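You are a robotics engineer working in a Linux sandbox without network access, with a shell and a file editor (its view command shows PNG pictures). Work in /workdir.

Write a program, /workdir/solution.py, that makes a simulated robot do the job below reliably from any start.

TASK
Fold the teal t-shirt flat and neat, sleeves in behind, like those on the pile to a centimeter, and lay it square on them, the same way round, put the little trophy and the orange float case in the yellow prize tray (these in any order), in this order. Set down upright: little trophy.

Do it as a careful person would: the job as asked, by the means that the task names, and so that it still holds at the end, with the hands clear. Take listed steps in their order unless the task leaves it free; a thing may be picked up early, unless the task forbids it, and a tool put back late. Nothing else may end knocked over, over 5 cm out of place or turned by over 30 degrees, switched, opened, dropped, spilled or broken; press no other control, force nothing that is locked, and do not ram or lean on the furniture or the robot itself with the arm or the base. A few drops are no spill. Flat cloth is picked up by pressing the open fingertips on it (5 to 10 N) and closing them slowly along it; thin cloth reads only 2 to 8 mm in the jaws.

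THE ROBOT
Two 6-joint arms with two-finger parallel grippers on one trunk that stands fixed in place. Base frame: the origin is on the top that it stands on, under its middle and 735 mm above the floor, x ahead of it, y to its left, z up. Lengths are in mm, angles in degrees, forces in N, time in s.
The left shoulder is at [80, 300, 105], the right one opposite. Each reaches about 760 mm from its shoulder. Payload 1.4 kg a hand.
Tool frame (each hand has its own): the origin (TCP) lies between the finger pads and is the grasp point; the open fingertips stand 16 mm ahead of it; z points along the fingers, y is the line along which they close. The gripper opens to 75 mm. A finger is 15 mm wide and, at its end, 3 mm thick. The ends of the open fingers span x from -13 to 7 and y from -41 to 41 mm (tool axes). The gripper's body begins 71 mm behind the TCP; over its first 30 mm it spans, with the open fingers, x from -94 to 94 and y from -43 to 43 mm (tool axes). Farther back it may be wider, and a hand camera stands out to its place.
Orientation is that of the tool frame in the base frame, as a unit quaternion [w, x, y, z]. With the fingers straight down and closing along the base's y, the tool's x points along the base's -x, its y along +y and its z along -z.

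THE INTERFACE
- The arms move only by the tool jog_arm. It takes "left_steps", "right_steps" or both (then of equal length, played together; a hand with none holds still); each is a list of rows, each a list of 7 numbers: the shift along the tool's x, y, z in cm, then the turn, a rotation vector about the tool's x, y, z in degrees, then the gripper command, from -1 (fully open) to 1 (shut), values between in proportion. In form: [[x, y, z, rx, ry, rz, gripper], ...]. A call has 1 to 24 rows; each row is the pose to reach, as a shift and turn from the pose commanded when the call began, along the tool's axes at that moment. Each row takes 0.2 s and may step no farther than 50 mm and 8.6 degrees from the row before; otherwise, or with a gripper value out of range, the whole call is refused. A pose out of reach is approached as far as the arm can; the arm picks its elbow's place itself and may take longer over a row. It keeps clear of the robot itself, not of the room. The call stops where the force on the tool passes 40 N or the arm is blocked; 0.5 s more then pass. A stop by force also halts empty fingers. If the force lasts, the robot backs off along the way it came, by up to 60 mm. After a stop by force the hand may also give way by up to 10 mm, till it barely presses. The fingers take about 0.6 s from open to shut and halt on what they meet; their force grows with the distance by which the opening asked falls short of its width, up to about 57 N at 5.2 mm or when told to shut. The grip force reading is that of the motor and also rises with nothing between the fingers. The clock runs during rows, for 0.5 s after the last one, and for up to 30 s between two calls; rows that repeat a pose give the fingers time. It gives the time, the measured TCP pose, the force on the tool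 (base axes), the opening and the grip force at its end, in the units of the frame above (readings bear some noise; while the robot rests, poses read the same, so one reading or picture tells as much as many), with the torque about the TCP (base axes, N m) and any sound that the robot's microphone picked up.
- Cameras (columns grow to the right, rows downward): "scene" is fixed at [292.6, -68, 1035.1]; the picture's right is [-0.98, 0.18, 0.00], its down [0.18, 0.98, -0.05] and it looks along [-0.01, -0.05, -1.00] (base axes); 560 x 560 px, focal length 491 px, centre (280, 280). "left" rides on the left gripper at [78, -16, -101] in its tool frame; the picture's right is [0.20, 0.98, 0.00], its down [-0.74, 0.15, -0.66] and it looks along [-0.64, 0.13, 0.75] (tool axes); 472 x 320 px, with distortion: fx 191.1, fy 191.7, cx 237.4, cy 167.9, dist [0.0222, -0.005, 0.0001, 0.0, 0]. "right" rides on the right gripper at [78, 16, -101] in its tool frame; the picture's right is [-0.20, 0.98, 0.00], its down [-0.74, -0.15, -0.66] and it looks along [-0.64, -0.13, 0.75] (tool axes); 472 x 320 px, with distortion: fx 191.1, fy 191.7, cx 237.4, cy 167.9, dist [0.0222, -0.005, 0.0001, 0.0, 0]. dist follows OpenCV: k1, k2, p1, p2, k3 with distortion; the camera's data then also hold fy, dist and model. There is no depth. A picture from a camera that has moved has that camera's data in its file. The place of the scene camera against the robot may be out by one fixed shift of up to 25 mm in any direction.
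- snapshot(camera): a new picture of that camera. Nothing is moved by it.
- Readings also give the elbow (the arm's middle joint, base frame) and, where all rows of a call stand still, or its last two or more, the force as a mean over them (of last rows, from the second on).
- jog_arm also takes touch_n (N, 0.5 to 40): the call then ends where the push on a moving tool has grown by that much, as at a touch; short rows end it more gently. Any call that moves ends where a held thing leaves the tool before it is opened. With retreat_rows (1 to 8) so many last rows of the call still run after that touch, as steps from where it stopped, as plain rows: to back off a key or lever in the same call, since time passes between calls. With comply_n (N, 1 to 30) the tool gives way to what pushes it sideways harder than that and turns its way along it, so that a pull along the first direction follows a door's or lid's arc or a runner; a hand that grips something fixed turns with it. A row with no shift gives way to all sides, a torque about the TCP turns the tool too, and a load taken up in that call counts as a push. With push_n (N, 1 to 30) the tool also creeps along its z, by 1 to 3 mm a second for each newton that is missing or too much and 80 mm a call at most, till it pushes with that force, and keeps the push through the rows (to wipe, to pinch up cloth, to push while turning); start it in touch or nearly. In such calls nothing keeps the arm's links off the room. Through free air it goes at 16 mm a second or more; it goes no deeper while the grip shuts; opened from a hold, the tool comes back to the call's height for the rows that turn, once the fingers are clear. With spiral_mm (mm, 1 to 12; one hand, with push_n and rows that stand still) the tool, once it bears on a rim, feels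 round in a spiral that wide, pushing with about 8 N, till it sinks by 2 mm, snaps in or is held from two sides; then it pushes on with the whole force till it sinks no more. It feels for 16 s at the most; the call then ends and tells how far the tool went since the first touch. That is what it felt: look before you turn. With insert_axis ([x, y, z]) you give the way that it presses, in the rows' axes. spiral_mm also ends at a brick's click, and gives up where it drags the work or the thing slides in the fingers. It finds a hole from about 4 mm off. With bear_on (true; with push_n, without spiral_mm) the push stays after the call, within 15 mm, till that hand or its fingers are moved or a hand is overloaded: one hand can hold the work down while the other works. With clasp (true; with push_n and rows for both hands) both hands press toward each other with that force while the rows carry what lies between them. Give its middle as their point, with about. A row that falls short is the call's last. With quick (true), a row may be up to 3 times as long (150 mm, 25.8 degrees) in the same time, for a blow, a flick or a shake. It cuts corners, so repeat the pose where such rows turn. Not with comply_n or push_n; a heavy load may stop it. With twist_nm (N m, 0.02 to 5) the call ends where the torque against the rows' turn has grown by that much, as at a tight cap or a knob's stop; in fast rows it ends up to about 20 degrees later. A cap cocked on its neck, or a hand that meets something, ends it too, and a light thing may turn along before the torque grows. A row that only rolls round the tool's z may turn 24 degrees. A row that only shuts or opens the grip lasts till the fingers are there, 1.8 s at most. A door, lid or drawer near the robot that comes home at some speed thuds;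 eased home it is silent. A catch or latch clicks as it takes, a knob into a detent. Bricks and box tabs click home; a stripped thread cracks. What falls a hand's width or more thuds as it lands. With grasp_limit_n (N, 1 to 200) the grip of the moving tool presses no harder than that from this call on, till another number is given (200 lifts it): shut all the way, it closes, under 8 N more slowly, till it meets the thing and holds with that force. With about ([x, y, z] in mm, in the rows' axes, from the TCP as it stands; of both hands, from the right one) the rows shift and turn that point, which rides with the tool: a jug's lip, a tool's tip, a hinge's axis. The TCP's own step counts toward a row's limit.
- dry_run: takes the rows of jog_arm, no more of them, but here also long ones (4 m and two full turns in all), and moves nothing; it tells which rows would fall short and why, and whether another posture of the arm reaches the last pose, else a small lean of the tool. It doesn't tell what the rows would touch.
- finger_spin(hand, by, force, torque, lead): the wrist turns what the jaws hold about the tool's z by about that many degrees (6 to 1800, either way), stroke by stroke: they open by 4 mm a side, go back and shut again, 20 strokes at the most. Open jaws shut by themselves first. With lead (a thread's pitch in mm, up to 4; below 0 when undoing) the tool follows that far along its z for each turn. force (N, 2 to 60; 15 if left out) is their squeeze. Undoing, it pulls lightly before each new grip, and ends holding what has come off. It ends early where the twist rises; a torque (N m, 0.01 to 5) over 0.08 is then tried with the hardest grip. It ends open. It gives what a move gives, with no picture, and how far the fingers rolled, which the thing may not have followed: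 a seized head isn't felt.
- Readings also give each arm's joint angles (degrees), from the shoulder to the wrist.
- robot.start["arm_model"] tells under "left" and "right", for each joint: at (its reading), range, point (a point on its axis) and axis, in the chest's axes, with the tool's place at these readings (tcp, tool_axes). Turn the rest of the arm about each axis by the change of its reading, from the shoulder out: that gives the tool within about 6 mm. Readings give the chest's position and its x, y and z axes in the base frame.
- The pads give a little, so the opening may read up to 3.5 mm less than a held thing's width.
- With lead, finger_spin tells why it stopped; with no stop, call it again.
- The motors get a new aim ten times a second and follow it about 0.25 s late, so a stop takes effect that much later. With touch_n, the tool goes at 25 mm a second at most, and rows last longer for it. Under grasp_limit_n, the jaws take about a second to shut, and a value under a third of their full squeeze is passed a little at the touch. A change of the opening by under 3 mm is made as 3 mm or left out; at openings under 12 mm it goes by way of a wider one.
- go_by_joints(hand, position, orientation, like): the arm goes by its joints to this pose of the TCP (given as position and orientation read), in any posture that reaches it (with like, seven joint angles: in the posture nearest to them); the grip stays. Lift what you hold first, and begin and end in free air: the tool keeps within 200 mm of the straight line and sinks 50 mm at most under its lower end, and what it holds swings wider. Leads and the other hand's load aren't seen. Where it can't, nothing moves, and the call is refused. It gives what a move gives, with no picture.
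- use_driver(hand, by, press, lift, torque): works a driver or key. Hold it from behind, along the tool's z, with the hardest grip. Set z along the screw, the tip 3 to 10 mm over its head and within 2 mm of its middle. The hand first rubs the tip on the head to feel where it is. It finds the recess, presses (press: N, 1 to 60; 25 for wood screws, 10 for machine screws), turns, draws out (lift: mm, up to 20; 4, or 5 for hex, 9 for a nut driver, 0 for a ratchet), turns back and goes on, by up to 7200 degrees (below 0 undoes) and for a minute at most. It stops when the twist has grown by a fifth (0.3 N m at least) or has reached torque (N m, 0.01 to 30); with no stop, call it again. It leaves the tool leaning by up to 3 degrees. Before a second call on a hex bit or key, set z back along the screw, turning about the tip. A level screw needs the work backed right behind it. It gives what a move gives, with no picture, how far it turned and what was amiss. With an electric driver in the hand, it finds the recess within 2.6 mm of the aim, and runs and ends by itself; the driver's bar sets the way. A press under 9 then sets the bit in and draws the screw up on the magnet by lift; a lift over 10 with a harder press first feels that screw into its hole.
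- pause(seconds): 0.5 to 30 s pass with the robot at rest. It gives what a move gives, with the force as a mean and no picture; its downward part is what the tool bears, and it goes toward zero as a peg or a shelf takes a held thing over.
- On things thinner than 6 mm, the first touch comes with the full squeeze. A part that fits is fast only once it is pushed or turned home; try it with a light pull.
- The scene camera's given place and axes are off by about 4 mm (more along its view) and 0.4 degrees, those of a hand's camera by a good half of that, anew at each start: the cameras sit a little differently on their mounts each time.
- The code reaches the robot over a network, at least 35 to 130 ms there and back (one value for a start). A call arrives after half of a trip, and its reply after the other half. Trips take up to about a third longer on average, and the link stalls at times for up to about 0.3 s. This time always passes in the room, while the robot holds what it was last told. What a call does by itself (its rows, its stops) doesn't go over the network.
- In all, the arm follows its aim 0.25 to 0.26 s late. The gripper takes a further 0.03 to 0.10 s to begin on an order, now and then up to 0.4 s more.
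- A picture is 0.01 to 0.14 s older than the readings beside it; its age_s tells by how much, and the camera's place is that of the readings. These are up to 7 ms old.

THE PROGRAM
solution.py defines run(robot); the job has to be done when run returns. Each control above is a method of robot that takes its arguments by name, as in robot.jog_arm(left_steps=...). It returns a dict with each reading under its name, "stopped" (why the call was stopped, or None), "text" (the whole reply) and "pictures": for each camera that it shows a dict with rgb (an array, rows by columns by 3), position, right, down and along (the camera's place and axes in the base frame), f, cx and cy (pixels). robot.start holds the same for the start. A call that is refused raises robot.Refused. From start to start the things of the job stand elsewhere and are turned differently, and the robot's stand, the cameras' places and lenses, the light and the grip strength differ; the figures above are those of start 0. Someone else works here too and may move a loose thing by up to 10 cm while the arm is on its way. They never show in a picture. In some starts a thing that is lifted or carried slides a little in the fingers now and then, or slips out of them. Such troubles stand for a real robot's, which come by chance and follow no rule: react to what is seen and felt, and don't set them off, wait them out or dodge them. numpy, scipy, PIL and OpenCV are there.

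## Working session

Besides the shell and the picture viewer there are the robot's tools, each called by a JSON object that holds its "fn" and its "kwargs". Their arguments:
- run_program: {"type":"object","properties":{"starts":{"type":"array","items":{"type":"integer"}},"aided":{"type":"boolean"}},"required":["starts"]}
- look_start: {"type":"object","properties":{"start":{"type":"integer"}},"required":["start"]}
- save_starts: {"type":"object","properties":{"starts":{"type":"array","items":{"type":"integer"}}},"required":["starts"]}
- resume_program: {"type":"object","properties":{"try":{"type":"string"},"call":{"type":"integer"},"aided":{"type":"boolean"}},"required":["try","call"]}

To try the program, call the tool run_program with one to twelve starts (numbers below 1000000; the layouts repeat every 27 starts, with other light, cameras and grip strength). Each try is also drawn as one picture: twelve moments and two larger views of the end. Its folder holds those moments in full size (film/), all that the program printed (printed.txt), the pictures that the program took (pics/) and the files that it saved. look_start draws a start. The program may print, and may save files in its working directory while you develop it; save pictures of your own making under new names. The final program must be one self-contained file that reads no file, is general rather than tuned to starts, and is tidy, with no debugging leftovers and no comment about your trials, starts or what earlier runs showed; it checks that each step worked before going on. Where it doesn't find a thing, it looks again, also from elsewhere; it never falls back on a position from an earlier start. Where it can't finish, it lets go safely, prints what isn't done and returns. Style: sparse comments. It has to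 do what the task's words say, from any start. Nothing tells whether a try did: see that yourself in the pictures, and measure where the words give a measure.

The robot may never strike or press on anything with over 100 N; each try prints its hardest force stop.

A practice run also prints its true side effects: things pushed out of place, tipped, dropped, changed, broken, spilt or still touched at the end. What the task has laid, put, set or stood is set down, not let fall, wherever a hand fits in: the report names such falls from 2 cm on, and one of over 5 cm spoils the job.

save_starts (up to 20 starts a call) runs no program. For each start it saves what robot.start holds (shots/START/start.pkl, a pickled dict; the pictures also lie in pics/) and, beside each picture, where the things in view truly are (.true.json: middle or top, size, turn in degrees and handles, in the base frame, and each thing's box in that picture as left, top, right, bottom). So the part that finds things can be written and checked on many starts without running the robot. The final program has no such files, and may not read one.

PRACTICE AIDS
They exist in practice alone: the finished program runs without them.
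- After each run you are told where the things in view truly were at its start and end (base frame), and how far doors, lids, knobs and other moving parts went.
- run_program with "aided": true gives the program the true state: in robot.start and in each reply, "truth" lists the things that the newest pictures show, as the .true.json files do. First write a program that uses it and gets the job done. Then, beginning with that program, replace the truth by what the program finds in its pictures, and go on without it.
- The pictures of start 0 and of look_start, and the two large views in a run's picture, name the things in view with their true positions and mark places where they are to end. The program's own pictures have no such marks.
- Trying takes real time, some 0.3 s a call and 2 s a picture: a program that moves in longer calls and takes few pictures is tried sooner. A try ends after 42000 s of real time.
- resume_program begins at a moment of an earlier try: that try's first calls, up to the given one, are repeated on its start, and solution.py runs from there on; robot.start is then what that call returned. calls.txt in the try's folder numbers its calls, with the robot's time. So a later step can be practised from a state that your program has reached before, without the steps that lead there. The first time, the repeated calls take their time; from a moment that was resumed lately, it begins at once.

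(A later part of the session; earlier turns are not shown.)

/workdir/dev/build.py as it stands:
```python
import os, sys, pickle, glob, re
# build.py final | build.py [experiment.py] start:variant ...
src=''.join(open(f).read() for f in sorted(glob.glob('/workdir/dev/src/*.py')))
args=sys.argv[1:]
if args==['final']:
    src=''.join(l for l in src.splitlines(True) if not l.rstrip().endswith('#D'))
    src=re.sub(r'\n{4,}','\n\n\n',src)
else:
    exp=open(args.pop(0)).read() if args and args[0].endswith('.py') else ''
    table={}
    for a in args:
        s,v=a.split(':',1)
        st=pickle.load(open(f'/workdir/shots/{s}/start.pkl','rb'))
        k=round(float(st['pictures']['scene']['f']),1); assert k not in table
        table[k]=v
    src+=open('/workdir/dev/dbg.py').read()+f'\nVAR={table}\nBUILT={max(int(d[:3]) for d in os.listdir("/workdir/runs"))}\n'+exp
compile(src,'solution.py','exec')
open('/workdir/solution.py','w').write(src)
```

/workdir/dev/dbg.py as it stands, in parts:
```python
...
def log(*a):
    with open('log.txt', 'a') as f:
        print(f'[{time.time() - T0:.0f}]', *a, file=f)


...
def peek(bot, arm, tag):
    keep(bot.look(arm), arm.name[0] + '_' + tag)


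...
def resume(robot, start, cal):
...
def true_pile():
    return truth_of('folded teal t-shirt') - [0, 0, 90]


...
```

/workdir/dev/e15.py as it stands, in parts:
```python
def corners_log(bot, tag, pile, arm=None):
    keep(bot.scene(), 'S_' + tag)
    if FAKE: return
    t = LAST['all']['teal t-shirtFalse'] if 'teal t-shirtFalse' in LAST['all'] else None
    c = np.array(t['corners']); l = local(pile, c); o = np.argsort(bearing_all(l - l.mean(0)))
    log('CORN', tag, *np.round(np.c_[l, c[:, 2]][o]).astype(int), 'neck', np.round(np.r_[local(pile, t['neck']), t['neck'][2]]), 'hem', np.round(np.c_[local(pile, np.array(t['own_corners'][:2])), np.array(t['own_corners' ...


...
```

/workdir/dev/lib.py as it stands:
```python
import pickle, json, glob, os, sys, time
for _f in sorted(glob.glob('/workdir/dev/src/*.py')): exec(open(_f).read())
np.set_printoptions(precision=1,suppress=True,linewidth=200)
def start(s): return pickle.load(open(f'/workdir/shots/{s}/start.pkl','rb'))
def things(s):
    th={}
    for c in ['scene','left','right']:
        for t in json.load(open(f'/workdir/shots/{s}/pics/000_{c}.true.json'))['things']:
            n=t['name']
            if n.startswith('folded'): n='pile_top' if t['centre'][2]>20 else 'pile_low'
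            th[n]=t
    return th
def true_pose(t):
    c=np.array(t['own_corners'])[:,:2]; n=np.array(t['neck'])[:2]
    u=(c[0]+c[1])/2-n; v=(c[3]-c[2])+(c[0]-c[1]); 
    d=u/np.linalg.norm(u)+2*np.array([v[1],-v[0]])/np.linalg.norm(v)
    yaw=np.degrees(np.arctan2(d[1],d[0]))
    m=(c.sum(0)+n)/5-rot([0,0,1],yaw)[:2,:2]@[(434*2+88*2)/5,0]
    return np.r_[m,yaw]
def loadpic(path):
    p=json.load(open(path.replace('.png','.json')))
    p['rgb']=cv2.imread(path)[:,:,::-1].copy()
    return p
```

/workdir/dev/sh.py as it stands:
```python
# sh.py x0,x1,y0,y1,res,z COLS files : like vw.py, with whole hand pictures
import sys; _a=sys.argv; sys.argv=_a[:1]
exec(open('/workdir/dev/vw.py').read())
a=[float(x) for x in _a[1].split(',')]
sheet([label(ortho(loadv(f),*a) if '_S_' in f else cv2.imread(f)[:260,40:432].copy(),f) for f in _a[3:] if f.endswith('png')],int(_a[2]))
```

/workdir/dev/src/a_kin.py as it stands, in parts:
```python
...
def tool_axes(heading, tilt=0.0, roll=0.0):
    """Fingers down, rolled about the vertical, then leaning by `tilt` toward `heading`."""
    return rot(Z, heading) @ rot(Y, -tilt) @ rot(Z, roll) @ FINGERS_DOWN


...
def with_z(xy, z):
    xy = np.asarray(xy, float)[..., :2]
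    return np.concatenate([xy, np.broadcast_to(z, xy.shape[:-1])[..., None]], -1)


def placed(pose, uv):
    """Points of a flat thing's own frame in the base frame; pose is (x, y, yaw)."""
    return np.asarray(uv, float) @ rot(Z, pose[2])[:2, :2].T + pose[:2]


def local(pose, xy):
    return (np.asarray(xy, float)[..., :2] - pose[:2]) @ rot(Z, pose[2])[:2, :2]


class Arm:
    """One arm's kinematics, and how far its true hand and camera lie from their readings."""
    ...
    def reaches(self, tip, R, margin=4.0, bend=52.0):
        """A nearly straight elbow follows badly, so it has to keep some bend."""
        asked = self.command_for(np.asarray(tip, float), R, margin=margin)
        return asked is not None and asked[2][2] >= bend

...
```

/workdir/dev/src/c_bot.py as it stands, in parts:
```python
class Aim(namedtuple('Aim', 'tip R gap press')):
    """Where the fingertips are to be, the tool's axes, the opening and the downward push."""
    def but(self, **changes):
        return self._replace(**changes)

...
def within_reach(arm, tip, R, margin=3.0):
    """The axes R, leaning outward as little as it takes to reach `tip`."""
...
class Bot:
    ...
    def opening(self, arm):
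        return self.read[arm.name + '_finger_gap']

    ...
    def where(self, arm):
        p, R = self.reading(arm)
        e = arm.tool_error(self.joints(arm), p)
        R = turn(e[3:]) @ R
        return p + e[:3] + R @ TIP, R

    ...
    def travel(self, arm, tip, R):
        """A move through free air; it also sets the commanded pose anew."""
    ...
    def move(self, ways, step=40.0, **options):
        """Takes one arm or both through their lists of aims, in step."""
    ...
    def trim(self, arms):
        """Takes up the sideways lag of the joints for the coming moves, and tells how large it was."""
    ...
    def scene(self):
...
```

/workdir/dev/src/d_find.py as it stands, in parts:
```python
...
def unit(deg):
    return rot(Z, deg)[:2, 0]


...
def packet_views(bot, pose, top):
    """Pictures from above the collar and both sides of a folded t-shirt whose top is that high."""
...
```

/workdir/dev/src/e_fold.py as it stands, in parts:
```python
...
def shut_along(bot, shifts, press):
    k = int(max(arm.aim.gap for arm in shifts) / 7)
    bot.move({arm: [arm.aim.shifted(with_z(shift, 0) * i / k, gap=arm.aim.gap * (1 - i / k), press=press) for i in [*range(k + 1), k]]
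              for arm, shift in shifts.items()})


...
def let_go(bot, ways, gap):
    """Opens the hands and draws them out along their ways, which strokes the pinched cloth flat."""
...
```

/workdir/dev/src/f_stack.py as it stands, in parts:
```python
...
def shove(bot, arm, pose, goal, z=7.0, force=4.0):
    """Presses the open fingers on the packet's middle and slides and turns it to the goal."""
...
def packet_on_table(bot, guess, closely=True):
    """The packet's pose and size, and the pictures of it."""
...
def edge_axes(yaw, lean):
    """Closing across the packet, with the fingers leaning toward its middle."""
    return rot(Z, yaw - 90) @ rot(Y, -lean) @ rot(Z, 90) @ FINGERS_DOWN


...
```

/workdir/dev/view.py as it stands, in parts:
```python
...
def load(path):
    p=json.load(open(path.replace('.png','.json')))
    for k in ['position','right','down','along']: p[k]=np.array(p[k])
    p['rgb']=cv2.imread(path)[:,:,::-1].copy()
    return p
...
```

View /workdir/start0/pics/000_scene.png

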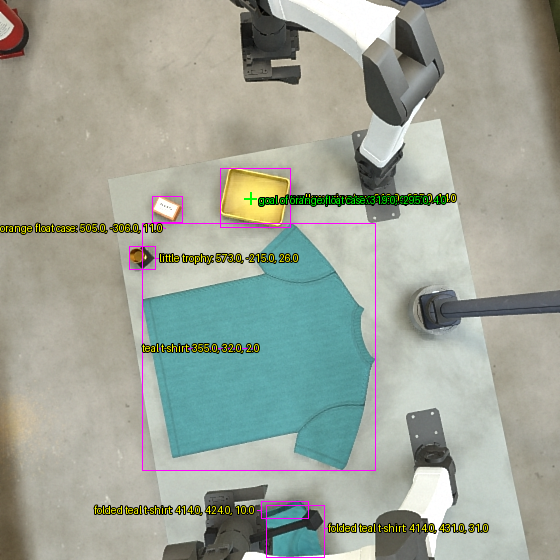

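```bash
cd /workdir; cat > /tmp/geo.py <<'E'
import json,glob,numpy as np
src=''.join(open(f).read() for f in sorted(glob.glob('/workdir/dev/src/[ab]_*.py'))); exec(src)
np.set_printoptions(precision=0,suppress=True)
for s in range(27):
    T=[]
    for f in glob.glob(f'shots/{s}/pics/*.true.json'):
        j=json.load(open(f)); T+= j if isinstance(j,list) else j.get('things',j.get('truth',[]))
    p=[t for t in T if t['name'].startswith('folded')]
    if not p: print(s,'none'); continue
    p=max(p,key=lambda t:t['centre'][2]); pose=np.r_[p['centre'][:2],p['yaw']-90]
    b=local(pose,np.array([60,300.])); r=local(pose,np.array([60,-300.])); c=local(pose,np.array([0,0.]))
    print(s,pose,'left base in pile frame',b,'right',r,'pole',c, 'r near-right',round(np.linalg.norm(r-[-112,-93])))
E
python3 /tmp/geo.py; cat dev/pv.py; cat dev/x.sh; ls runs
```

```text
0 [414. 431.   7.] left base in pile frame [-367.  -87.] right [-440. -682.] pole [-463. -377.] r near-right 675
1 [444. 287.  -6.] left base in pile frame [-383.  -27.] right [-321. -624.] pole [-412. -332.] r near-right 570
2 [340. 391.  16.] left base in pile frame [-294.  -10.] right [-460. -587.] pole [-435. -282.] r near-right 604
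3 [328. 306.   6.] left base in pile frame [-267.   22.] right [-330. -575.] pole [-358. -270.] r near-right 529
4 [464. 398.   4.] left base in pile frame [-410.  -70.] right [-452. -668.] pole [-491. -365.] r near-right 668
5 [336. 343.  -7.] left base in pile frame [-269.  -76.] right [-196. -672.] pole [-292. -381.] r near-right 585
6 [430. 260.  -2.] left base in pile frame [-371.   27.] right [-350. -573.] pole [-421. -275.] r near-right 535
7 [482. 328. -22.] left base in pile frame [-381. -184.] right [-156. -740.] pole [-324. -485.] r near-right 649
8 [432. 340.  -6.] left base in pile frame [-366.  -79.] right [-303. -675.] pole [-394. -383.] r near-right 613
9 [442. 454.   7.] left base in pile frame [-398. -106.] right [-471. -702.] pole [-494. -397.] r near-right 707
10 [346. 392.   7.] left base in pile frame [-295.  -56.] right [-368. -652.] pole [-391. -347.] r near-right 615
11 [409. 376. -13.] left base in pile frame [-323. -153.] right [-188. -737.] pole [-314. -458.] r near-right 649
12 [352. 287.   6.] left base in pile frame [-289.   43.] right [-352. -553.] pole [-380. -249.] r near-right 519
13 [383. 281.  -6.] left base in pile frame [-323.  -15.] right [-260. -612.] pole [-352. -319.] r near-right 539
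14 [345. 338.   4.] left base in pile frame [-287.  -18.] right [-329. -617.] pole [-368. -313.] r near-right 567
15 [396. 266.  16.] left base in pile frame [-314.  125.] right [-479. -451.] pole [-454. -147.] r near-right 513
16 [287. 323.  -1.] left base in pile frame [-227.  -27.] right [-216. -627.] pole [-281. -328.] r near-right 544
17 [398. 437.  10.] left base in pile frame [-357.  -76.] right [-461. -667.] pole [-468. -361.] r near-right 672
18 [322. 330.  11.] left base in pile frame [-263.   21.] right [-377. -568.] pole [-379. -262.] r near-right 544
19 [418. 436.  -2.] left base in pile frame [-353. -148.] right [-332. -748.] pole [-403. -450.] r near-right 691
20 [514. 445.  -2.] left base in pile frame [-449. -161.] right [-428. -760.] pole [-498. -463.] r near-right 738
21 [431. 411.  16.] left base in pile frame [-387.   -4.] right [-553. -581.] pole [-528. -276.] r near-right 658
22 [429. 322.   6.] left base in pile frame [-369.   17.] right [-432. -580.] pole [-460. -275.] r near-right 583
23 [378. 389.  17.] left base in pile frame [-330.    8.] right [-506. -566.] pole [-475. -261.] r near-right 615
24 [367. 381.  -1.] left base in pile frame [-306.  -86.] right [-295. -686.] pole [-360. -387.] r near-right 621
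25 [286. 328.   9.] left base in pile frame [-228.    8.] right [-321. -585.] pole [-334. -279.] r near-right 535
26 [430. 357.  17.] left base in pile frame [-370.   54.] right [-546. -520.] pole [-516. -216.] r near-right 609
# pv.py COLS z files : pictures drawn from above in the top pile shirt's frame, with its outline and the shirt's true points
import sys; _a=sys.argv; sys.argv=_a[:1]
exec(open('/workdir/dev/vw.py').read())
ims=[]; res=float(os.environ.get('RES',1.0)); V0=float(os.environ.get('V0',-150))
for f in [f for f in _a[3:] if f.endswith('png')]:
    v=loadv(f); a=pickle.load(open(f[:-4]+'.pkl','rb'))['all']; p=a['folded teal t-shirtTrue']; fr=np.r_[p['centre'][:2],p['yaw']-90]
    im=v.top_view(v.rgb,np.arange(-150,150,res),np.arange(V0,140,res),float(_a[2]),fr)[0][:,:,::-1].copy()
    px=lambda uv:(int(round((uv[1]-V0)/res)),int(round((uv[0]+150)/res)))
    cv2.rectangle(im,px((-114.5,-94.5)),px((114.5,94.5)),(0,0,255),1)
    t=a.get('teal t-shirtFalse')
    for c in t['corners']+[t['neck']]: cv2.circle(im,px(local(fr,v.ground(v.project(np.array(c)),float(_a[2])))),2,(0,255,255),-1)
    ims.append(label(im,f))
sheet(ims,int(_a[1]))
# x.sh runfolders : transfer experiment summary + pictures
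cd /workdir
for r in "$@"; do echo == $r; grep -E "^\[[0-9]+\] (CORN|gap|edge down|laid|packet|union|print|on pile)" runs/$r/log.txt | cut -d']' -f2- | sed 's/  */ /g;s/\[ /[/g'; done
V0=-340 RES=1.6 python3 dev/pv.py 5 35 $(for r in "$@"; do ls runs/$r/v/*_S_*.png | grep -v packet; done); cp dev/o.png dev/o2.png
python3 dev/sh.py 150,620,-160,160,1.4,10 4 $(for r in "$@"; do ls runs/$r/v/*_l_*.png | grep -v packet; done)
python3 -c "
import cv2,numpy as np
a=cv2.imread('dev/o2.png');b=cv2.imread('dev/o.png');b=cv2.resize(b,(a.shape[1],int(b.shape[0]*a.shape[1]/b.shape[1])));cv2.imwrite('dev/o.png',np.vstack([a,b]))"
002_start1
004_start24
005_start21
005_start22
005_start3
005_start9
006_start14
006_start16
006_start21
006_start22
006_start24
006_start3
006_start7
006_start9
007_start17
007_start23
007_start5
008_start1
008_start21
008_start5
009_start17
009_start21
009_start5
010_start14
010_start17
010_start21
010_start23
010_start3
010_start5
011_start3
012_start14
013_start21
014_start21
015_start21
016_start21
017_start21
018_start21
019_start21
020_start21
021_start21
022_start0
022_start12
022_start15
022_start16
022_start2
022_start20
022_start22
022_start25
022_start26
022_start6
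022_start7
022_start9
023_start22
024_start22
025_start0
025_start12
025_start15
025_start16
025_start2
025_start20
025_start22
025_start25
025_start26
025_start6
025_start7
025_start9
026_start6
027_start6
028_start6
029_start7
030_start7
031_start7
032_start7
```

```bash
cd /workdir; ls runs/025_start12/v | tr '\n' ' '; echo; ls runs/025_start12 runs/025_start12/film; cat dev/co.py; python3 dev/co.py 025 0 6 7 9 12 16 20
```

```text
01_l_first.pkl 01_l_first.png 02_l_first.pkl 02_l_first.png 03_l_packet.pkl 03_l_packet.png 04_l_packet.pkl 04_l_packet.png 05_l_packet.pkl 05_l_packet.png 06_S_survey.pkl 06_S_survey.png 07_S_held.pkl 07_S_held.png 08_r_held.pkl 08_r_held.png 09_S_flap.pkl 09_S_flap.png 10_r_flap.pkl 10_r_flap.png 11_S_held.pkl 11_S_held.png 12_l_held.pkl 12_l_held.png 13_S_held.pkl 13_S_held.png 14_l_held.pkl 14_l_held.png 15_S_flap.pkl 15_S_flap.png 16_l_flap.pkl 16_l_flap.png 17_S_halfheld.pkl 17_S_halfheld.png 18_S_half.pkl 18_S_half.png 19_S_packet.pkl 19_S_packet.png 20_S_packet.pkl 20_S_packet.png 21_S_packet.pkl 21_S_packet.png 22_l_packet.pkl 22_l_packet.png 23_l_packet.pkl 23_l_packet.png 24_l_packet.pkl 24_l_packet.png 25_l_edge.pkl 25_l_edge.png 26_S_edge.pkl 26_S_edge.png 27_l_over.pkl 27_l_over.png 28_l_laid.pkl 28_l_laid.png 29_l_packet.pkl 29_l_packet.png 30_l_packet.pkl 30_l_packet.png 31_l_packet.pkl 31_l_packet.png 32_S_survey.pkl 32_S_survey.png 33_r_close_trophy.pkl 33_r_close_trophy.png 34_r_close_trophy.pkl 34_r_close_trophy.png 35_r_tray.pkl 35_r_tray.png 36_r_set.pkl 36_r_set.png 37_S_survey.pkl 37_S_survey.png 38_r_close_case.pkl 38_r_close_case.png 39_r_close_case.pkl 39_r_close_case.png 40_r_tray.pkl 40_r_tray.png 41_r_set.pkl 41_r_set.png 42_S_survey.pkl 42_S_survey.png 43_S_survey.pkl 43_S_survey.png 44_S_survey.pkl 44_S_survey.png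 45_S_survey.pkl 45_S_survey.png 46_S_survey.pkl 46_S_survey.png 47_S_survey.pkl 47_S_survey.png 
runs/025_start12:
cal.pkl
calls.txt
film
film.png
joints.txt
log.txt
pics
printed.txt
solution.py
v

runs/025_start12/film:
00_0s.png
01_32s.png
02_61s.png
03_77s.png
04_102s.png
05_115s.png
06_134s.png
07_168s.png
08_216s.png
09_247s.png
10_254s.png
11_261s.png
# co.py RUN starts : the packet's true corners, in its own frame on the table and in the pile's frame on the pile
import sys,glob; _a=sys.argv; sys.argv=_a[:1]
exec(open('/workdir/dev/vw.py').read())
for s in _a[2:]:
    last=None; print('==',s)
    fs=sorted(glob.glob(f'/workdir/runs/{_a[1]}_start{s}/v/*.pkl'))
    k=[i for i,f in enumerate(fs) if 'S_half.' in f]
    for f in fs[k[0]:] if k else []:
        d=pickle.load(open(f,'rb')); a=d['all']; t=a.get('teal t-shirtFalse') or a.get('teal t-shirtTrue')
        if not any(x['name']=='teal t-shirt' for x in d['truth']) or any(x in f for x in('edge','over','laid')): continue
        c=np.array(t['corners']); p=a['folded teal t-shirtTrue']
        if t['centre'][2]>30: fr=np.r_[p['centre'][:2],p['yaw']-90]
        else:
            m=c[:,:2].mean(0); y=bearing(m-t['neck'][:2]); l=local(np.r_[m,y],c); o=np.argsort(np.arctan2(l[:,1],l[:,0]))
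            e=(c[o[1]]-c[o[0]]+c[o[2]]-c[o[3]]); fr=np.r_[m,bearing(e)]
        l=local(fr,c); o=np.argsort(np.arctan2(l[:,1],l[:,0]))
        if last is not None and np.abs(c-last).max()<6: continue
        last=c
        print(f.split('/')[-1][:-4].ljust(12),np.round(fr).astype(int),*np.round(np.c_[l,c[:,2]][o]).astype(int),'neck',np.round(local(fr,t['neck'])).astype(int),'mid',np.round(local(fr,t['centre'])).astype(int),'top',t['top_z'])
== 0
20_S_half    [ 444  -41 -176] [-84 -96   2] [ 87 -99  11] [101  99  14] [-104   96   28] neck [-112    8] mid [2 3] top 39.0
21_S_packet  [ 378  151 -162] [-85 -95   2] [ 86 -99   9] [102  99  15] [-103   95   30] neck [-111    8] mid [2 4] top 39.0
22_S_packet  [366 142   7] [-86 -91   2] [ 88 -98  11] [102  98  17] [-104   91   30] neck [-111    6] mid [3 4] top 37.0
23_S_packet  [440 195   7] [-86 -92   2] [ 87 -99  11] [103  99  16] [-105   92   30] neck [-110    6] mid [4 5] top 37.0
35_l_packet  [414 431   7] [ -54 -106   41] [126 -90  55] [ 85 106  54] [-92  82  51] neck [-82  -6] mid [22 -2] top 82.0
== 6
20_S_half    [ 484   66 -169] [-96 -87  28] [103 -94  17] [101  94  23] [-108   87   20] neck [-109    6] mid [4 3] top 39.0
21_S_packet  [ 326  -50 -170] [-95 -86  30] [104 -94  16] [99 94 23] [-108   86   16] neck [-109    4] mid [4 3] top 38.0
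22_S_packet  [321 -56   1] [-95 -86  28] [102 -94  17] [100  94  23] [-107   86   13] neck [-109    4] mid [4 3] top 37.0
23_S_packet  [426  17  -4] [-96 -86  28] [101 -94  17] [101  94  23] [-107   86   14] neck [-110    4] mid [4 3] top 37.0
31_l_packet  [430 260  -2] [ -71 -104   57] [122 -95  64] [103  90  50] [-109   49   44] neck [-92  -4] mid [17 -8] top 76.0
== 7
24_S_half    [ 470   90 -171] [-96 -79  24] [108 -93  15] [100  93  17] [-112   79   14] neck [-111    5] mid [7 2] top 39.0
25_S_packet  [ 354   91 -171] [-95 -78  24] [107 -93  15] [99 93 16] [-111   78   15] neck [-111    5] mid [8 3] top 39.0
26_S_packet  [348  86 -21] [-94 -81  23] [107 -92  16] [100  92  16] [-113   81   12] neck [-112    4] mid [7 3] top 38.0
27_S_packet  [388 112 -27] [-93 -81  24] [108 -93  15] [98 93 15] [-113   81   11] neck [-112    3] mid [7 3] top 38.0
31_S_packet  [392 110 -23] [-92 -81  24] [108 -92  15] [99 92 15] [-114   81   11] neck [-112    4] mid [7 2] top 38.0
39_l_packet  [482 328 -22] [-65 -98  59] [138 -74  50] [ 79 113  68] [-83  56  56] neck [-81  -6] mid [25  3] top 85.0
== 9
18_S_half    [450 -51 179] [-98 -86  28] [105 -99  18] [97 99 19] [-105   86   27] neck [-109   -5] mid [ 7 -3] top 41.0
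19_S_packet  [ 375  148 -173] [-98 -83  31] [ 104 -100   17] [ 98 100  19] [-104   83   22] neck [-109   -4] mid [ 8 -3] top 40.0
20_S_packet  [361 149   8] [-95 -80  33] [104 -98  18] [98 98  6] [-107   80   24] neck [-109   -8] mid [ 8 -2] top 39.0
21_S_packet  [470 223   6] [-95 -78  36] [103 -99  17] [98 99  6] [-106   78   25] neck [-108   -9] mid [ 8 -3] top 39.0
29_l_packet  [442 454   8] [-73 -89  69] [128 -85  63] [ 96 112  54] [-67  61  48] neck [-87  -9] mid [26 -3] top 84.0
== 12
18_S_half    [ 454   58 -177] [-98 -85  20] [ 98 -96  23] [105  96   7] [-104   85   15] neck [-108    9] mid [7 3] top 36.0
19_S_packet  [ 318  -40 -176] [-99 -84  22] [ 99 -96  23] [105  96   7] [-104   84   16] neck [-110    9] mid [8 3] top 36.0
20_S_packet  [311 -36  11] [-101  -83   17] [ 98 -96  27] [105  96   7] [-102   83   21] neck [-110   12] mid [7 2] top 36.0
21_S_packet  [375  52   6] [-101  -82   18] [ 98 -97  27] [105  97   7] [-102   82   21] neck [-110   10] mid [8 2] top 36.0
29_l_packet  [352 287   6] [-83 -94  55] [119 -88  57] [ 86 108  49] [-94  72  49] neck [-82   6] mid [15 -1] top 78.0
== 16
21_S_half    [ 465   72 -168] [-96 -88  26] [ 101 -100   19] [101 100  13] [-106   88   15] neck [-110    5] mid [3 1] top 34.0
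22_S_packet  [ 276   38 -167] [-92 -89   5] [  97 -100   18] [102 100  13] [-107   89   18] neck [-112    7] mid [2 2] top 34.0
23_S_packet  [287  55  -1] [-93 -91  31] [101 -98  18] [92 98 21] [-99  91   2] neck [-112   -2] mid [ 0 -2] top 32.0
27_S_packet  [290  82  -1] [-90 -86   4] [ 98 -99  19] [101  99  21] [-109   86   16] neck [-109    8] mid [2 3] top 33.0
35_l_packet  [287 324  -1] [ -71 -101   62] [125 -88  56] [ 82 107  56] [-96  77  48] neck [-86  -7] mid [16  0] top 79.0
== 20
18_S_half    [ 450  -52 -179] [-101  -82   21] [ 99 -99   9] [100  99  15] [-97  82  26] neck [-108   -2] mid [6 1] top 38.0
19_S_packet  [ 384  146 -165] [-102  -89   20] [ 97 -98   8] [92 98 17] [-87  89   5] neck [-111  -10] mid [ 2 -3] top 39.0
20_S_packet  [369 152  -2] [-99 -89  17] [ 96 -98   8] [90 98 17] [-87  89   5] neck [-109  -13] mid [ 1 -3] top 39.0
21_S_packet  [511 209  -5] [-99 -89  19] [ 96 -99   8] [91 99 16] [-88  89   5] neck [-109  -13] mid [ 1 -3] top 38.0
29_l_packet  [514 445  -2] [ -66 -107   51] [130 -90  48] [ 82 104  44] [-79  69  57] neck [-85 -23] mid [23 -8] top 85.0
```

```bash
cd /workdir; python3 - <<'E'
import cv2,numpy as np,glob
rows=[]
for s in (12,6):
    fs=sorted(glob.glob(f'runs/025_start{s}/v/*.png')); k=[i for i,f in enumerate(fs) if 'l_edge' in f][-1]
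    fs=[f for f in fs[k:] if '_l_' in f][:6]
    ims=[cv2.imread(f)[:250] for f in fs]
    rows+= [np.hstack(ims[:3]),np.hstack(ims[3:6])]
cv2.imwrite('dev/o.png',np.vstack(rows))
E
```

```text
(no output)
```

View /workdir/dev/o.png

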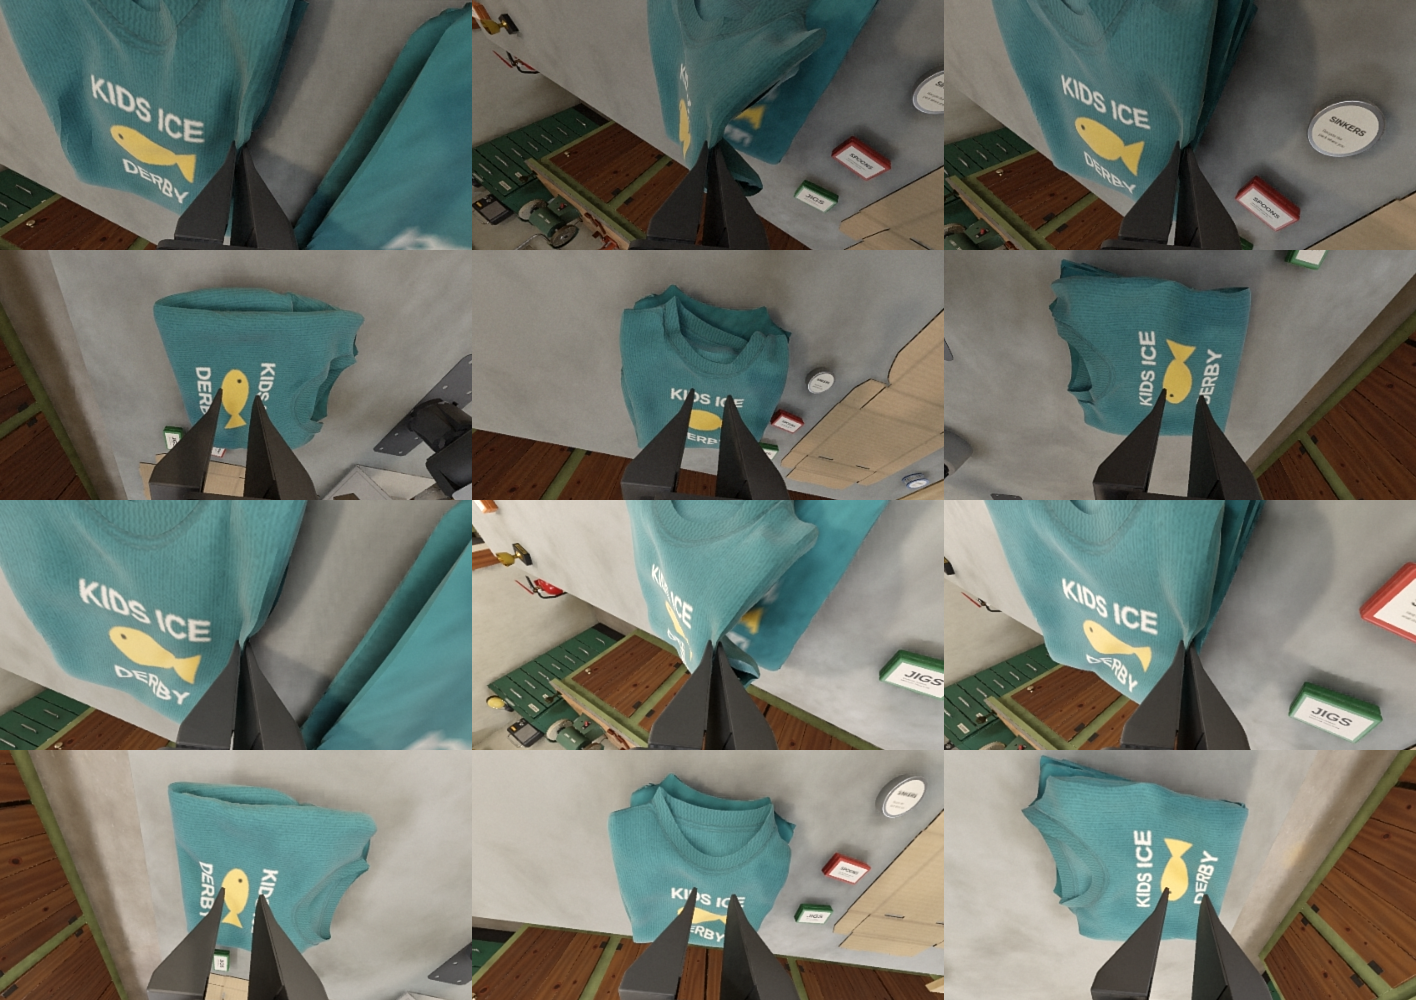

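```bash
cd /workdir
sed -n '1,12p' dev/e15.py > dev/e17.py; cat >> dev/e17.py <<'E'


def take_edge(bot, arm, edge, out, lean=15, bite=26, gap=40):
    R = within_reach(arm, with_z(edge, 20), edge_axes(out - 90, lean))
    xy = edge - (bite - gap / 2) * unit(out)
    bot.travel(arm, with_z(xy, 90), R)
    for z in (60, 46):
        bot.move({arm: [Aim(with_z(xy, z), R, gap, 0)]})
        bot.trim([arm])
    bot.move({arm: [Aim(with_z(xy, 14), R, gap, 0), Aim(with_z(xy, 4), R, gap, 3)]}, step=15)
    arm.aim = arm.aim.but(tip=with_z(xy, bot.where(arm)[0][2]))
    shut_along(bot, {arm: -gap / 2 * unit(out)}, 6)
    log('gap', bot.opening(arm), (bot.where(arm)[0][:2] - edge) @ unit(out), bot.where(arm)[0][2])


def run(robot):
    bot = resume(robot, 7, '025_start7')
    bot.scene()
    pile, arm = true_pile(), bot.left
    pose = np.array([389.8, 120.4, -33.2])
    goal = np.r_[placed(pile, [0, -275]), pile[2] + 90]
    shove(bot, arm, pose, np.r_[goal[:2], pose[2]])
    pose, size, _ = packet_on_table(bot, np.r_[goal[:2], pose[2]], False)
    for _ in range(2):
        shove(bot, arm, pose, goal)
        pose, size, _ = packet_on_table(bot, goal, False)
    corners_log(bot, 'before', pile)
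    take_edge(bot, arm, placed(pose, [size[0] / 2, 0]), pose[2])
    peek(bot, arm, 'edge')
    v0, v1, top = local(pile, bot.where(arm)[0])[1], 112 - 20, 115
    for k, part in enumerate([[(v0, 35), (v0 + 10, 90), (v0 + 40, top), (-50, top + 5)], [(v1 - 50, top)], [(v1 - 18, 85), (v1, 58)]]):
        bot.move({arm: [Aim(with_z(placed(pile, [0, v]), z), edge_axes(pile[2], 30), 0, 0) for v, z in part]}, step=25)
        bot.trim([arm])
        peek(bot, arm, f'p{k}'); corners_log(bot, f'p{k}', pile)
    let_go(bot, {arm: 30 * unit(pile[2] + 90)}, 24)
    corners_log(bot, 'laid', pile)
    shove(bot, arm, pile + [0, 0, 90], pile, 50, 3)
    corners_log(bot, 'end', pile)
    packet_views(bot, pile, 70)
E
python3 dev/build.py dev/e17.py && python3 dev/fake.py 7 2>&1 | tail -5
```

```text
[0] shove left [379.   73.  -33.2] [379.  73.  68.] level -0.24750909950328648 tilt 0.0
[1] shove left [379.  73.  68.] [379.  73.  68.] level -0.027137803555554285 tilt 0.0
[1] gap 3.5 -23.180830431323162 -2.4581823331581028
[3] shove left [482. 328.  68.] [482. 328. -22.] level 44.5051420031209 tilt 0.0
7 calls 52 t 69
```

{"fn": "resume_program", "kwargs": {"try": "025_start7", "call": 193, "aided": true}}

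```text
start 7: the program ran to its end; ended at 274 s after 66 calls; force stops 0; side effects: none; picture: runs/033_start7/film.png
truly, at the start (base frame, mm): teal t-shirt middle [406.0, -60.0, 2.0], its own corners (two of the hem, then the upper outer ends) [[637.0, 107.0, 2.0], [637.0, -226.0, 2.0], [291.0, -312.0, 3.0], [291.0, 192.0, 3.0]], the middle of its top edge [203.0, -60.0, 2.0], 100% lying open; little trophy middle [521.0, -291.0, 26.0], turned 59.0 degrees; derby tray top [376.0, -390.0, 4.0], turned 80.0 degrees; orange float case middle [518.0, -419.0, 11.0], turned 113.0 degrees; folded teal t-shirt middle [482.0, 328.0, 31.0], turned 68.0 degrees; folded teal t-shirt middle [484.0, 319.0, 10.0], turned 65.0 degrees; sinker tin middle [352.0, 505.0, 8.0], turned 90.0 degrees; spoon case middle [442.0, 507.0, 8.0], turned 82.0 degrees; jig case middle [532.0, 510.0, 8.0], turned 96.0 degrees; yellow prize tray middle [376.0, -390.0, 14.0], turned 80.0 degrees; flat box left back ear middle [355.0, 591.0, 2.0], turned to 0.0 degrees (shut 90.0, open 0.0); flat box left side middle [449.0, 591.0, 2.0], turned to 0.0 degrees (shut 90.0, open 0.0); flat box left front ear middle [545.0, 591.0, 2.0], turned to -0.0 degrees (shut 90.0, open 0.0); flat box middle [449.0, 705.0, 2.0], turned 90.0 degrees; flat box front wall middle [543.0, 705.0, 2.0], turned to -0.0 degrees (shut 90.0, open 0.0)
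truly, at the end (base frame, mm): teal t-shirt middle [479.0, 325.0, 57.0], its own corners (two of the hem, then the upper outer ends) [[426.0, 246.0, 55.0], [373.0, 269.0, 47.0], [483.0, 321.0, 47.0], [437.0, 317.0, 62.0]], the middle of its top edge [383.0, 269.0, 58.0], 24% lying open; little trophy middle [521.0, -291.0, 26.0], turned 59.0 degrees; derby tray top [376.0, -390.0, 4.0], turned 80.0 degrees; orange float case middle [518.0, -419.0, 11.0], turned 113.0 degrees; yellow prize tray middle [376.0, -390.0, 14.0], turned 80.0 degrees; folded teal t-shirt middle [482.0, 328.0, 31.0], turned 68.0 degrees; folded teal t-shirt middle [484.0, 319.0, 10.0], turned 65.0 degrees
truly, parts that move: flat box left back ear turns from 90 (shut) to 0 (open) degrees: 0 at the start, 0 to 0 on the way, 0 at the end; flat box left side turns from 90 (shut) to 0 (open) degrees: 0 at the start, 0 to 0 on the way, 0 at the end; flat box left front ear turns from 90 (shut) to 0 (open) degrees: -0 at the start, -0 to -0 on the way, -0 at the end; flat box front wall turns from 90 (shut) to 0 (open) degrees: -0 at the start, -0 to -0 on the way, -0 at the end; flat box inner wall turns from 90 (shut) to 0 (open) degrees: 0 at the start, 0 to 0 on the way, 0 at the end; flat box left lid wing turns from 90 (shut) to 0 (open) degrees: 0 at the start, 0 to 0 on the way, 0 at the end; flat box wall top turns from 90 (shut) to 0 (open) degrees: -0 at the start, -0 to -0 on the way, -0 at the end
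```

```bash
cd /workdir; bash dev/x.sh 033_start7; grep -E "^\[[0-9]+\] shove" runs/033_start7/log.txt
```

```text
== 033_start7
 packet [379.2 80.8 -30.6] [220.3 197.9] 2.707277844792923
 packet [374.2 65.7 71.4] [220.1 199.9] 0.8694787107043375
 packet [376.8 72.8 65.5] [222.3 200. ] 0.8854748603351955
 CORN before [-88 -369 21] [79 -370 15] [104 -185 16] [-90 -187 13] neck [-15. -376. 7.] hem [4. -360. 21. -29. -376. 2.] top 34.0 pile [0. 0.] 0
 gap 3.1 -18.389459065365507 -1.0808334495529355
 CORN p0 [-72 -201 3] [104 -177 11] [84 -18 107] [-80 -38 70] neck [12. -206. 4.] hem [28. -183. 18. -7. -206. 2.] top 142.0 pile [0. 0.] 0
 CORN p1 [-75 -142 35] [101 -121 30] [75 59 89] [-78 29 60] neck [8. -139. 16.] hem [30. -130. 27. -7. -143. 3.] top 137.0 pile [0. 0.] 0
 CORN p2 [-76 -104 71] [108 -87 47] [86 94 47] [-88 61 49] neck [6. -113. 50.] hem [27. -100. 59. -4. -117. 40.] top 83.0 pile [0. 0.] 0
 CORN laid [-77 -108 62] [111 -87 45] [86 94 48] [-89 60 49] neck [7. -114. 48.] hem [28. -101. 59. -3. -117. 38.] top 81.0 pile [0. 0.] 0
 CORN end [-122 -28 75] [19 -124 49] [117 40 61] [-37 104 67] neck [-70. -92. 58.] hem [-21. -97. 55. -79. -96. 47.] top 89.0 pile [0. 0.] 0
[20] shove left [389.8 120.4 -33.2] [379.   73.  -33.2] level 6.931326041299652 tilt 0.0
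[91] shove left [379.2  80.8 -30.6] [379.  73.  68.] level 5.094132036814749 tilt 0.0
[199] shove left [374.2  65.7  71.4] [379.  73.  68.] level 4.701983926326301 tilt 0.0
[471] shove left [482. 328.  68.] [482. 328. -22.] level 50.48627024050772 tilt 0.0
```

View /workdir/dev/o.png

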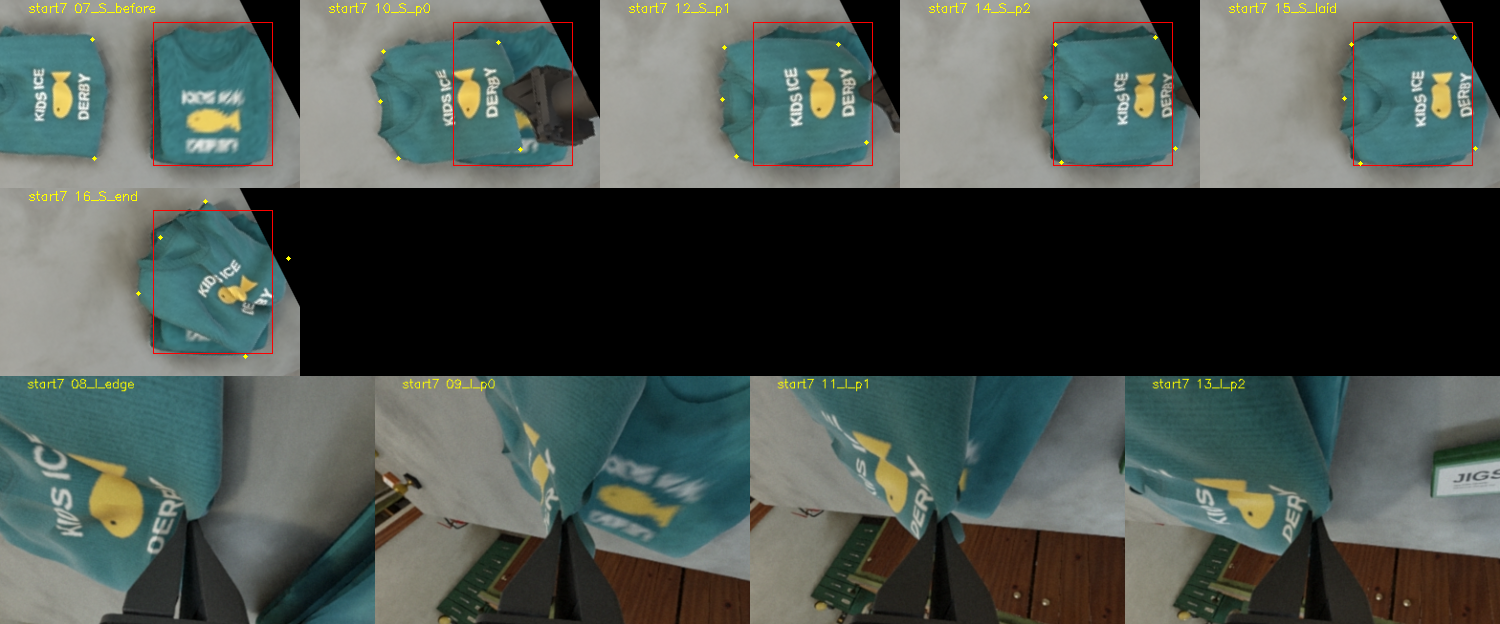

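```bash
cd /workdir
ls runs/017_start21/v | grep png | tr '\n' ' '; which gcc cc g++ clang tcc; python3 -c "import numba" ; python3 - <<'E'
import cv2,numpy as np,glob
fs=sorted(glob.glob('runs/017_start21/film/*.png')); print(fs, cv2.imread(fs[0]).shape)
E
```

```text
01_l_twodown.png 02_r_twodown.png 03_l_twoshut.png 04_r_twoshut.png 05_l_hang.png 06_r_hang.png 07_S_hang.png 08_l_laid.png 09_r_laid.png 10_S_flipped.png 11_l_shoved.png 12_S_turned.png ['runs/017_start21/film/00_136s.png', 'runs/017_start21/film/01_136s.png', 'runs/017_start21/film/02_144s.png', 'runs/017_start21/film/03_144s.png', 'runs/017_start21/film/04_151s.png', 'runs/017_start21/film/05_160s.png', 'runs/017_start21/film/06_162s.png', 'runs/017_start21/film/07_171s.png', 'runs/017_start21/film/08_181s.png', 'runs/017_start21/film/09_181s.png', 'runs/017_start21/film/10_183s.png', 'runs/017_start21/film/11_183s.png'] (400, 640, 3)which: no gcc in (/usr/local/sbin:/usr/local/bin:/usr/sbin:/usr/bin:/sbin:/bin)
which: no cc in (/usr/local/sbin:/usr/local/bin:/usr/sbin:/usr/bin:/sbin:/bin)
which: no g++ in (/usr/local/sbin:/usr/local/bin:/usr/sbin:/usr/bin:/sbin:/bin)
which: no clang in (/usr/local/sbin:/usr/local/bin:/usr/sbin:/usr/bin:/sbin:/bin)
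which: no tcc in (/usr/local/sbin:/usr/local/bin:/usr/sbin:/usr/bin:/sbin:/bin)
Traceback (most recent call last):
  File "<string>", line 1, in <module>
    import numba
ModuleNotFoundError: No module named 'numba'
```

```bash
cd /workdir; python3 - <<'E'
s=open('dev/e17.py').read()
s=s[:s.index('def run(robot)')]+'''def side_look(bot, tag, at):
    arm = bot.right
    if arm.aim.tip[1] < -400:
        bot.travel(arm, [250, -160, 130], tool_axes(65, 35))
    peek(bot, arm, tag)


def run(robot):
    bot = resume(robot, 7, '025_start7')
    bot.scene()
    pile, arm = true_pile(), bot.left
    pose = np.array([389.8, 120.4, -33.2])
    goal = np.r_[placed(pile, [-70, -250]), pile[2]]
    shove(bot, arm, pose, goal)
    pose, size, _ = packet_on_table(bot, goal, False)
    corners_log(bot, 'before', pile)
    take_edge(bot, arm, placed(pose, [size[0] / 2, 0]), pose[2], lean=0, bite=30, gap=46)
    u0, v0 = local(pile, bot.where(arm)[0])
    def at(u, v, z, lean=0):
        return Aim(with_z(placed(pile, [u, v]), z), edge_axes(pile[2] - 90, lean), 0, 0)
    up = [at(u0 - 195 * (1 - np.cos(a)), v0, 5 + 195 * np.sin(a)) for a in np.radians([10, 25, 40, 55])]
    parts = [up, [at(-70, v0 + 90, 170)], [at(-110, v0 + 90, 200), at(-110, v0 + 170, 200)], [at(-150, v0 + 170, 235), at(-150, 0, 235)],
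             [at(-100, 0, 225), at(-40, 0, 205), at(20, 0, 165)], [at(60, 0, 125), at(82, 0, 85), at(92, 0, 56)]]
    for k, part in enumerate(parts):
        bot.move({arm: part}, step=25)
        bot.trim([arm])
        side_look(bot, f'p{k}', pile); corners_log(bot, f'p{k}', pile)
        log('CORN hand', local(pile, bot.where(arm)[0]), bot.where(arm)[0][2], np.degrees(np.arccos(-bot.where(arm)[1][2, 2])))
    let_go(bot, {arm: 30 * unit(pile[2])}, 24)
    corners_log(bot, 'laid', pile)
    packet_views(bot, pile, 70)
'''
open('dev/e18.py','w').write(s)
E
python3 dev/build.py dev/e18.py && python3 dev/fake.py 7 2>&1 | tail -9
```

```text
Traceback (most recent call last):
  File "/workdir/dev/fake.py", line 51, in <module>
    g={}; exec(open('/workdir/solution.py').read(),g); f=Fake(int(n)); g['run'](f)
                                                                       ~~~~~~~~^^^
  File "<string>", line 1587, in run
  File "<string>", line 543, in move
  File "<string>", line 528, in plan
  File "<string>", line 455, in within_reach
Trouble: the left hand cannot reach [337. 369. 235.]
```

```bash
cd /workdir; cat > /tmp/rz.py <<'E'
import glob,pickle,numpy as np
exec(''.join(open(f).read() for f in sorted(glob.glob('/workdir/dev/src/[a]_*.py'))))
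st=pickle.load(open('shots/7/start.pkl','rb')); arm=Arm(st,'left'); print(arm.range)
for z in (100,130,160,190,220,250,280):
    row=[]
    for r in (130,160,200,250,300,350,400,450,500,550):
        tip=np.array([60+r,300,z*1.])
        ok=[t for t in range(-40,100,4) if arm.reaches(tip,tool_axes(0,t,90))]
        row.append(f'{ok[0]:3d}..{ok[-1]:3d}' if ok else '   --   ')
    print(z,*row)
E
python3 /tmp/rz.py
```

```text
[[-148.  173.]
 [ -88.  118.]
 [   2.  175.]
 [ -88.   88.]
 [   2.  178.]
 [-118.  118.]]
100  -4.. 96  -8.. 96  -8.. 64  -8.. 64  -8.. 68  -4.. 76   0.. 84   4.. 84  16.. 88  24.. 92
130  12.. 36   4.. 56   0.. 68  -4.. 72   0.. 72   0.. 80   4.. 88   8.. 88  20.. 92  28.. 96
160  24.. 32  16.. 56   8.. 72   4.. 80   4.. 80   8.. 88   8.. 92  12.. 92  24.. 96  32.. 96
190    --     24.. 52  16.. 76  12.. 84  12.. 84  12.. 92  16.. 96  20.. 96  28.. 96  36.. 96
220    --     32.. 48  24.. 84  20.. 92  16.. 92  16.. 96  20.. 96  24.. 96  32.. 96  40.. 96
250    --       --     32.. 88  24.. 96  24.. 96  24.. 96  24.. 96  28.. 96  36.. 96  44.. 96
280    --       --     36.. 92  32.. 96  28.. 96  28.. 96  28.. 96  36.. 96  44.. 96  48.. 96
```

```bash
cd /workdir; sed -i 's/edge_axes(out - 90, lean))/edge_axes(out + 90, -lean))/; s/edge_axes(pile\[2\] - 90, lean)/edge_axes(pile[2] + 90, -lean)/' dev/e18.py; python3 dev/build.py dev/e18.py && python3 dev/fake.py 7 2>&1 | tail -9
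```

```text
[0] shove left [389.8 120.4 -33.2] [323.4 122.4 -22. ] level 0.43532554198195683 tilt 0.0
[0] gap 3.5 -39.28222398702305 -2.4166522347397663
[0] CORN hand [ -80.4 -246.3] 164.7238074960949 3.3698519592905107
[1] CORN hand [ -70.  -156.3] 169.98926672685502 4.86966770419702
[1] CORN hand [-110.   -76.3] 199.98394573155656 11.244311271909886
[1] CORN hand [-150.   -0.] 234.9758433077945 19.118820683373784
[1] CORN hand [20.  0.] 164.9757205986383 14.992698460789041
[2] CORN hand [92.  0.] 55.96186281992066 14.241206442166014
7 calls 30 t 42
```

{"fn": "resume_program", "kwargs": {"try": "025_start7", "call": 193, "aided": true}}

```text
start 7: the program ran to its end; ended at 253 s after 54 calls; force stops 0; side effects: none; picture: runs/034_start7/film.png
truly, at the start (base frame, mm): teal t-shirt middle [406.0, -60.0, 2.0], its own corners (two of the hem, then the upper outer ends) [[637.0, 107.0, 2.0], [637.0, -226.0, 2.0], [291.0, -312.0, 3.0], [291.0, 192.0, 3.0]], the middle of its top edge [203.0, -60.0, 2.0], 100% lying open; little trophy middle [521.0, -291.0, 26.0], turned 59.0 degrees; derby tray top [376.0, -390.0, 4.0], turned 80.0 degrees; orange float case middle [518.0, -419.0, 11.0], turned 113.0 degrees; folded teal t-shirt middle [482.0, 328.0, 31.0], turned 68.0 degrees; folded teal t-shirt middle [484.0, 319.0, 10.0], turned 65.0 degrees; sinker tin middle [352.0, 505.0, 8.0], turned 90.0 degrees; spoon case middle [442.0, 507.0, 8.0], turned 82.0 degrees; jig case middle [532.0, 510.0, 8.0], turned 96.0 degrees; yellow prize tray middle [376.0, -390.0, 14.0], turned 80.0 degrees; flat box left back ear middle [355.0, 591.0, 2.0], turned to 0.0 degrees (shut 90.0, open 0.0); flat box left side middle [449.0, 591.0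, 2.0], turned to 0.0 degrees (shut 90.0, open 0.0); flat box left front ear middle [545.0, 591.0, 2.0], turned to -0.0 degrees (shut 90.0, open 0.0); flat box middle [449.0, 705.0, 2.0], turned 90.0 degrees; flat box front wall middle [543.0, 705.0, 2.0], turned to -0.0 degrees (shut 90.0, open 0.0)
truly, at the end (base frame, mm): teal t-shirt middle [478.0, 330.0, 60.0], its own corners (two of the hem, then the upper outer ends) [[351.0, 279.0, 48.0], [385.0, 386.0, 43.0], [477.0, 341.0, 68.0], [386.0, 342.0, 53.0]], the middle of its top edge [405.0, 394.0, 44.0], 28% lying open; little trophy middle [521.0, -291.0, 26.0], turned 59.0 degrees; derby tray top [376.0, -390.0, 4.0], turned 80.0 degrees; orange float case middle [518.0, -419.0, 11.0], turned 113.0 degrees; flat box left lid wing middle [263.0, 601.0, 2.0], turned to 0.0 degrees (shut 90.0, open 0.0); sinker tin middle [352.0, 505.0, 8.0], turned 90.0 degrees; yellow prize tray middle [376.0, -390.0, 14.0], turned 80.0 degrees; box leaflet middle [53.0, 705.0, 133.0], turned 90.0 degrees; flat box left back ear middle [355.0, 591.0, 2.0], turned to 0.0 degrees (shut 90.0, open 0.0); flat box lid flap middle [181.0, 705.0, 2.0], turned to 0.0 degrees (shut 90.0, open 0.0); flat box lid middle [265.0, 705.0, 2.0], turned to -0.0 degrees (shut 90.0, open 0.0); flat box back wall middle [354.0, 705.0, 2.0], turned to -0.0 degrees (shut 90.0, open 0.0); flat box left side middle [449.0, 591.0, 2.0], turned to 0.0 degrees (shut 90.0, open 0.0); folded teal t-shirt middle [482.0, 328.0, 31.0], turned 68.0 degrees; folded teal t-shirt middle [484.0, 319.0, 10.0], turned 65.0 degrees; flat box right lid wing middle [263.0, 809.0, 2.0], turned to 0.0 degrees (shut 90.0, open 0.0)
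truly, parts that move: flat box left back ear turns from 90 (shut) to 0 (open) degrees: 0 at the start, 0 to 0 on the way, 0 at the end; flat box left side turns from 90 (shut) to 0 (open) degrees: 0 at the start, 0 to 0 on the way, 0 at the end; flat box left front ear turns from 90 (shut) to 0 (open) degrees: -0 at the start, -0 to -0 on the way, -0 at the end; flat box front wall turns from 90 (shut) to 0 (open) degrees: -0 at the start, -0 to -0 on the way, -0 at the end; flat box left lid wing turns from 90 (shut) to 0 (open) degrees: 0 at the start, 0 to 0 on the way, 0 at the end; flat box back wall turns from 90 (shut) to 0 (open) degrees: -0 at the start, -0 to -0 on the way, -0 at the end; flat box lid turns from 90 (shut) to 0 (open) degrees: -0 at the start, -0 to -0 on the way, -0 at the end; flat box lid flap turns from 90 (shut) to 0 (open) degrees: 0 at the start, 0 to 0 on the way, 0 at the end
```

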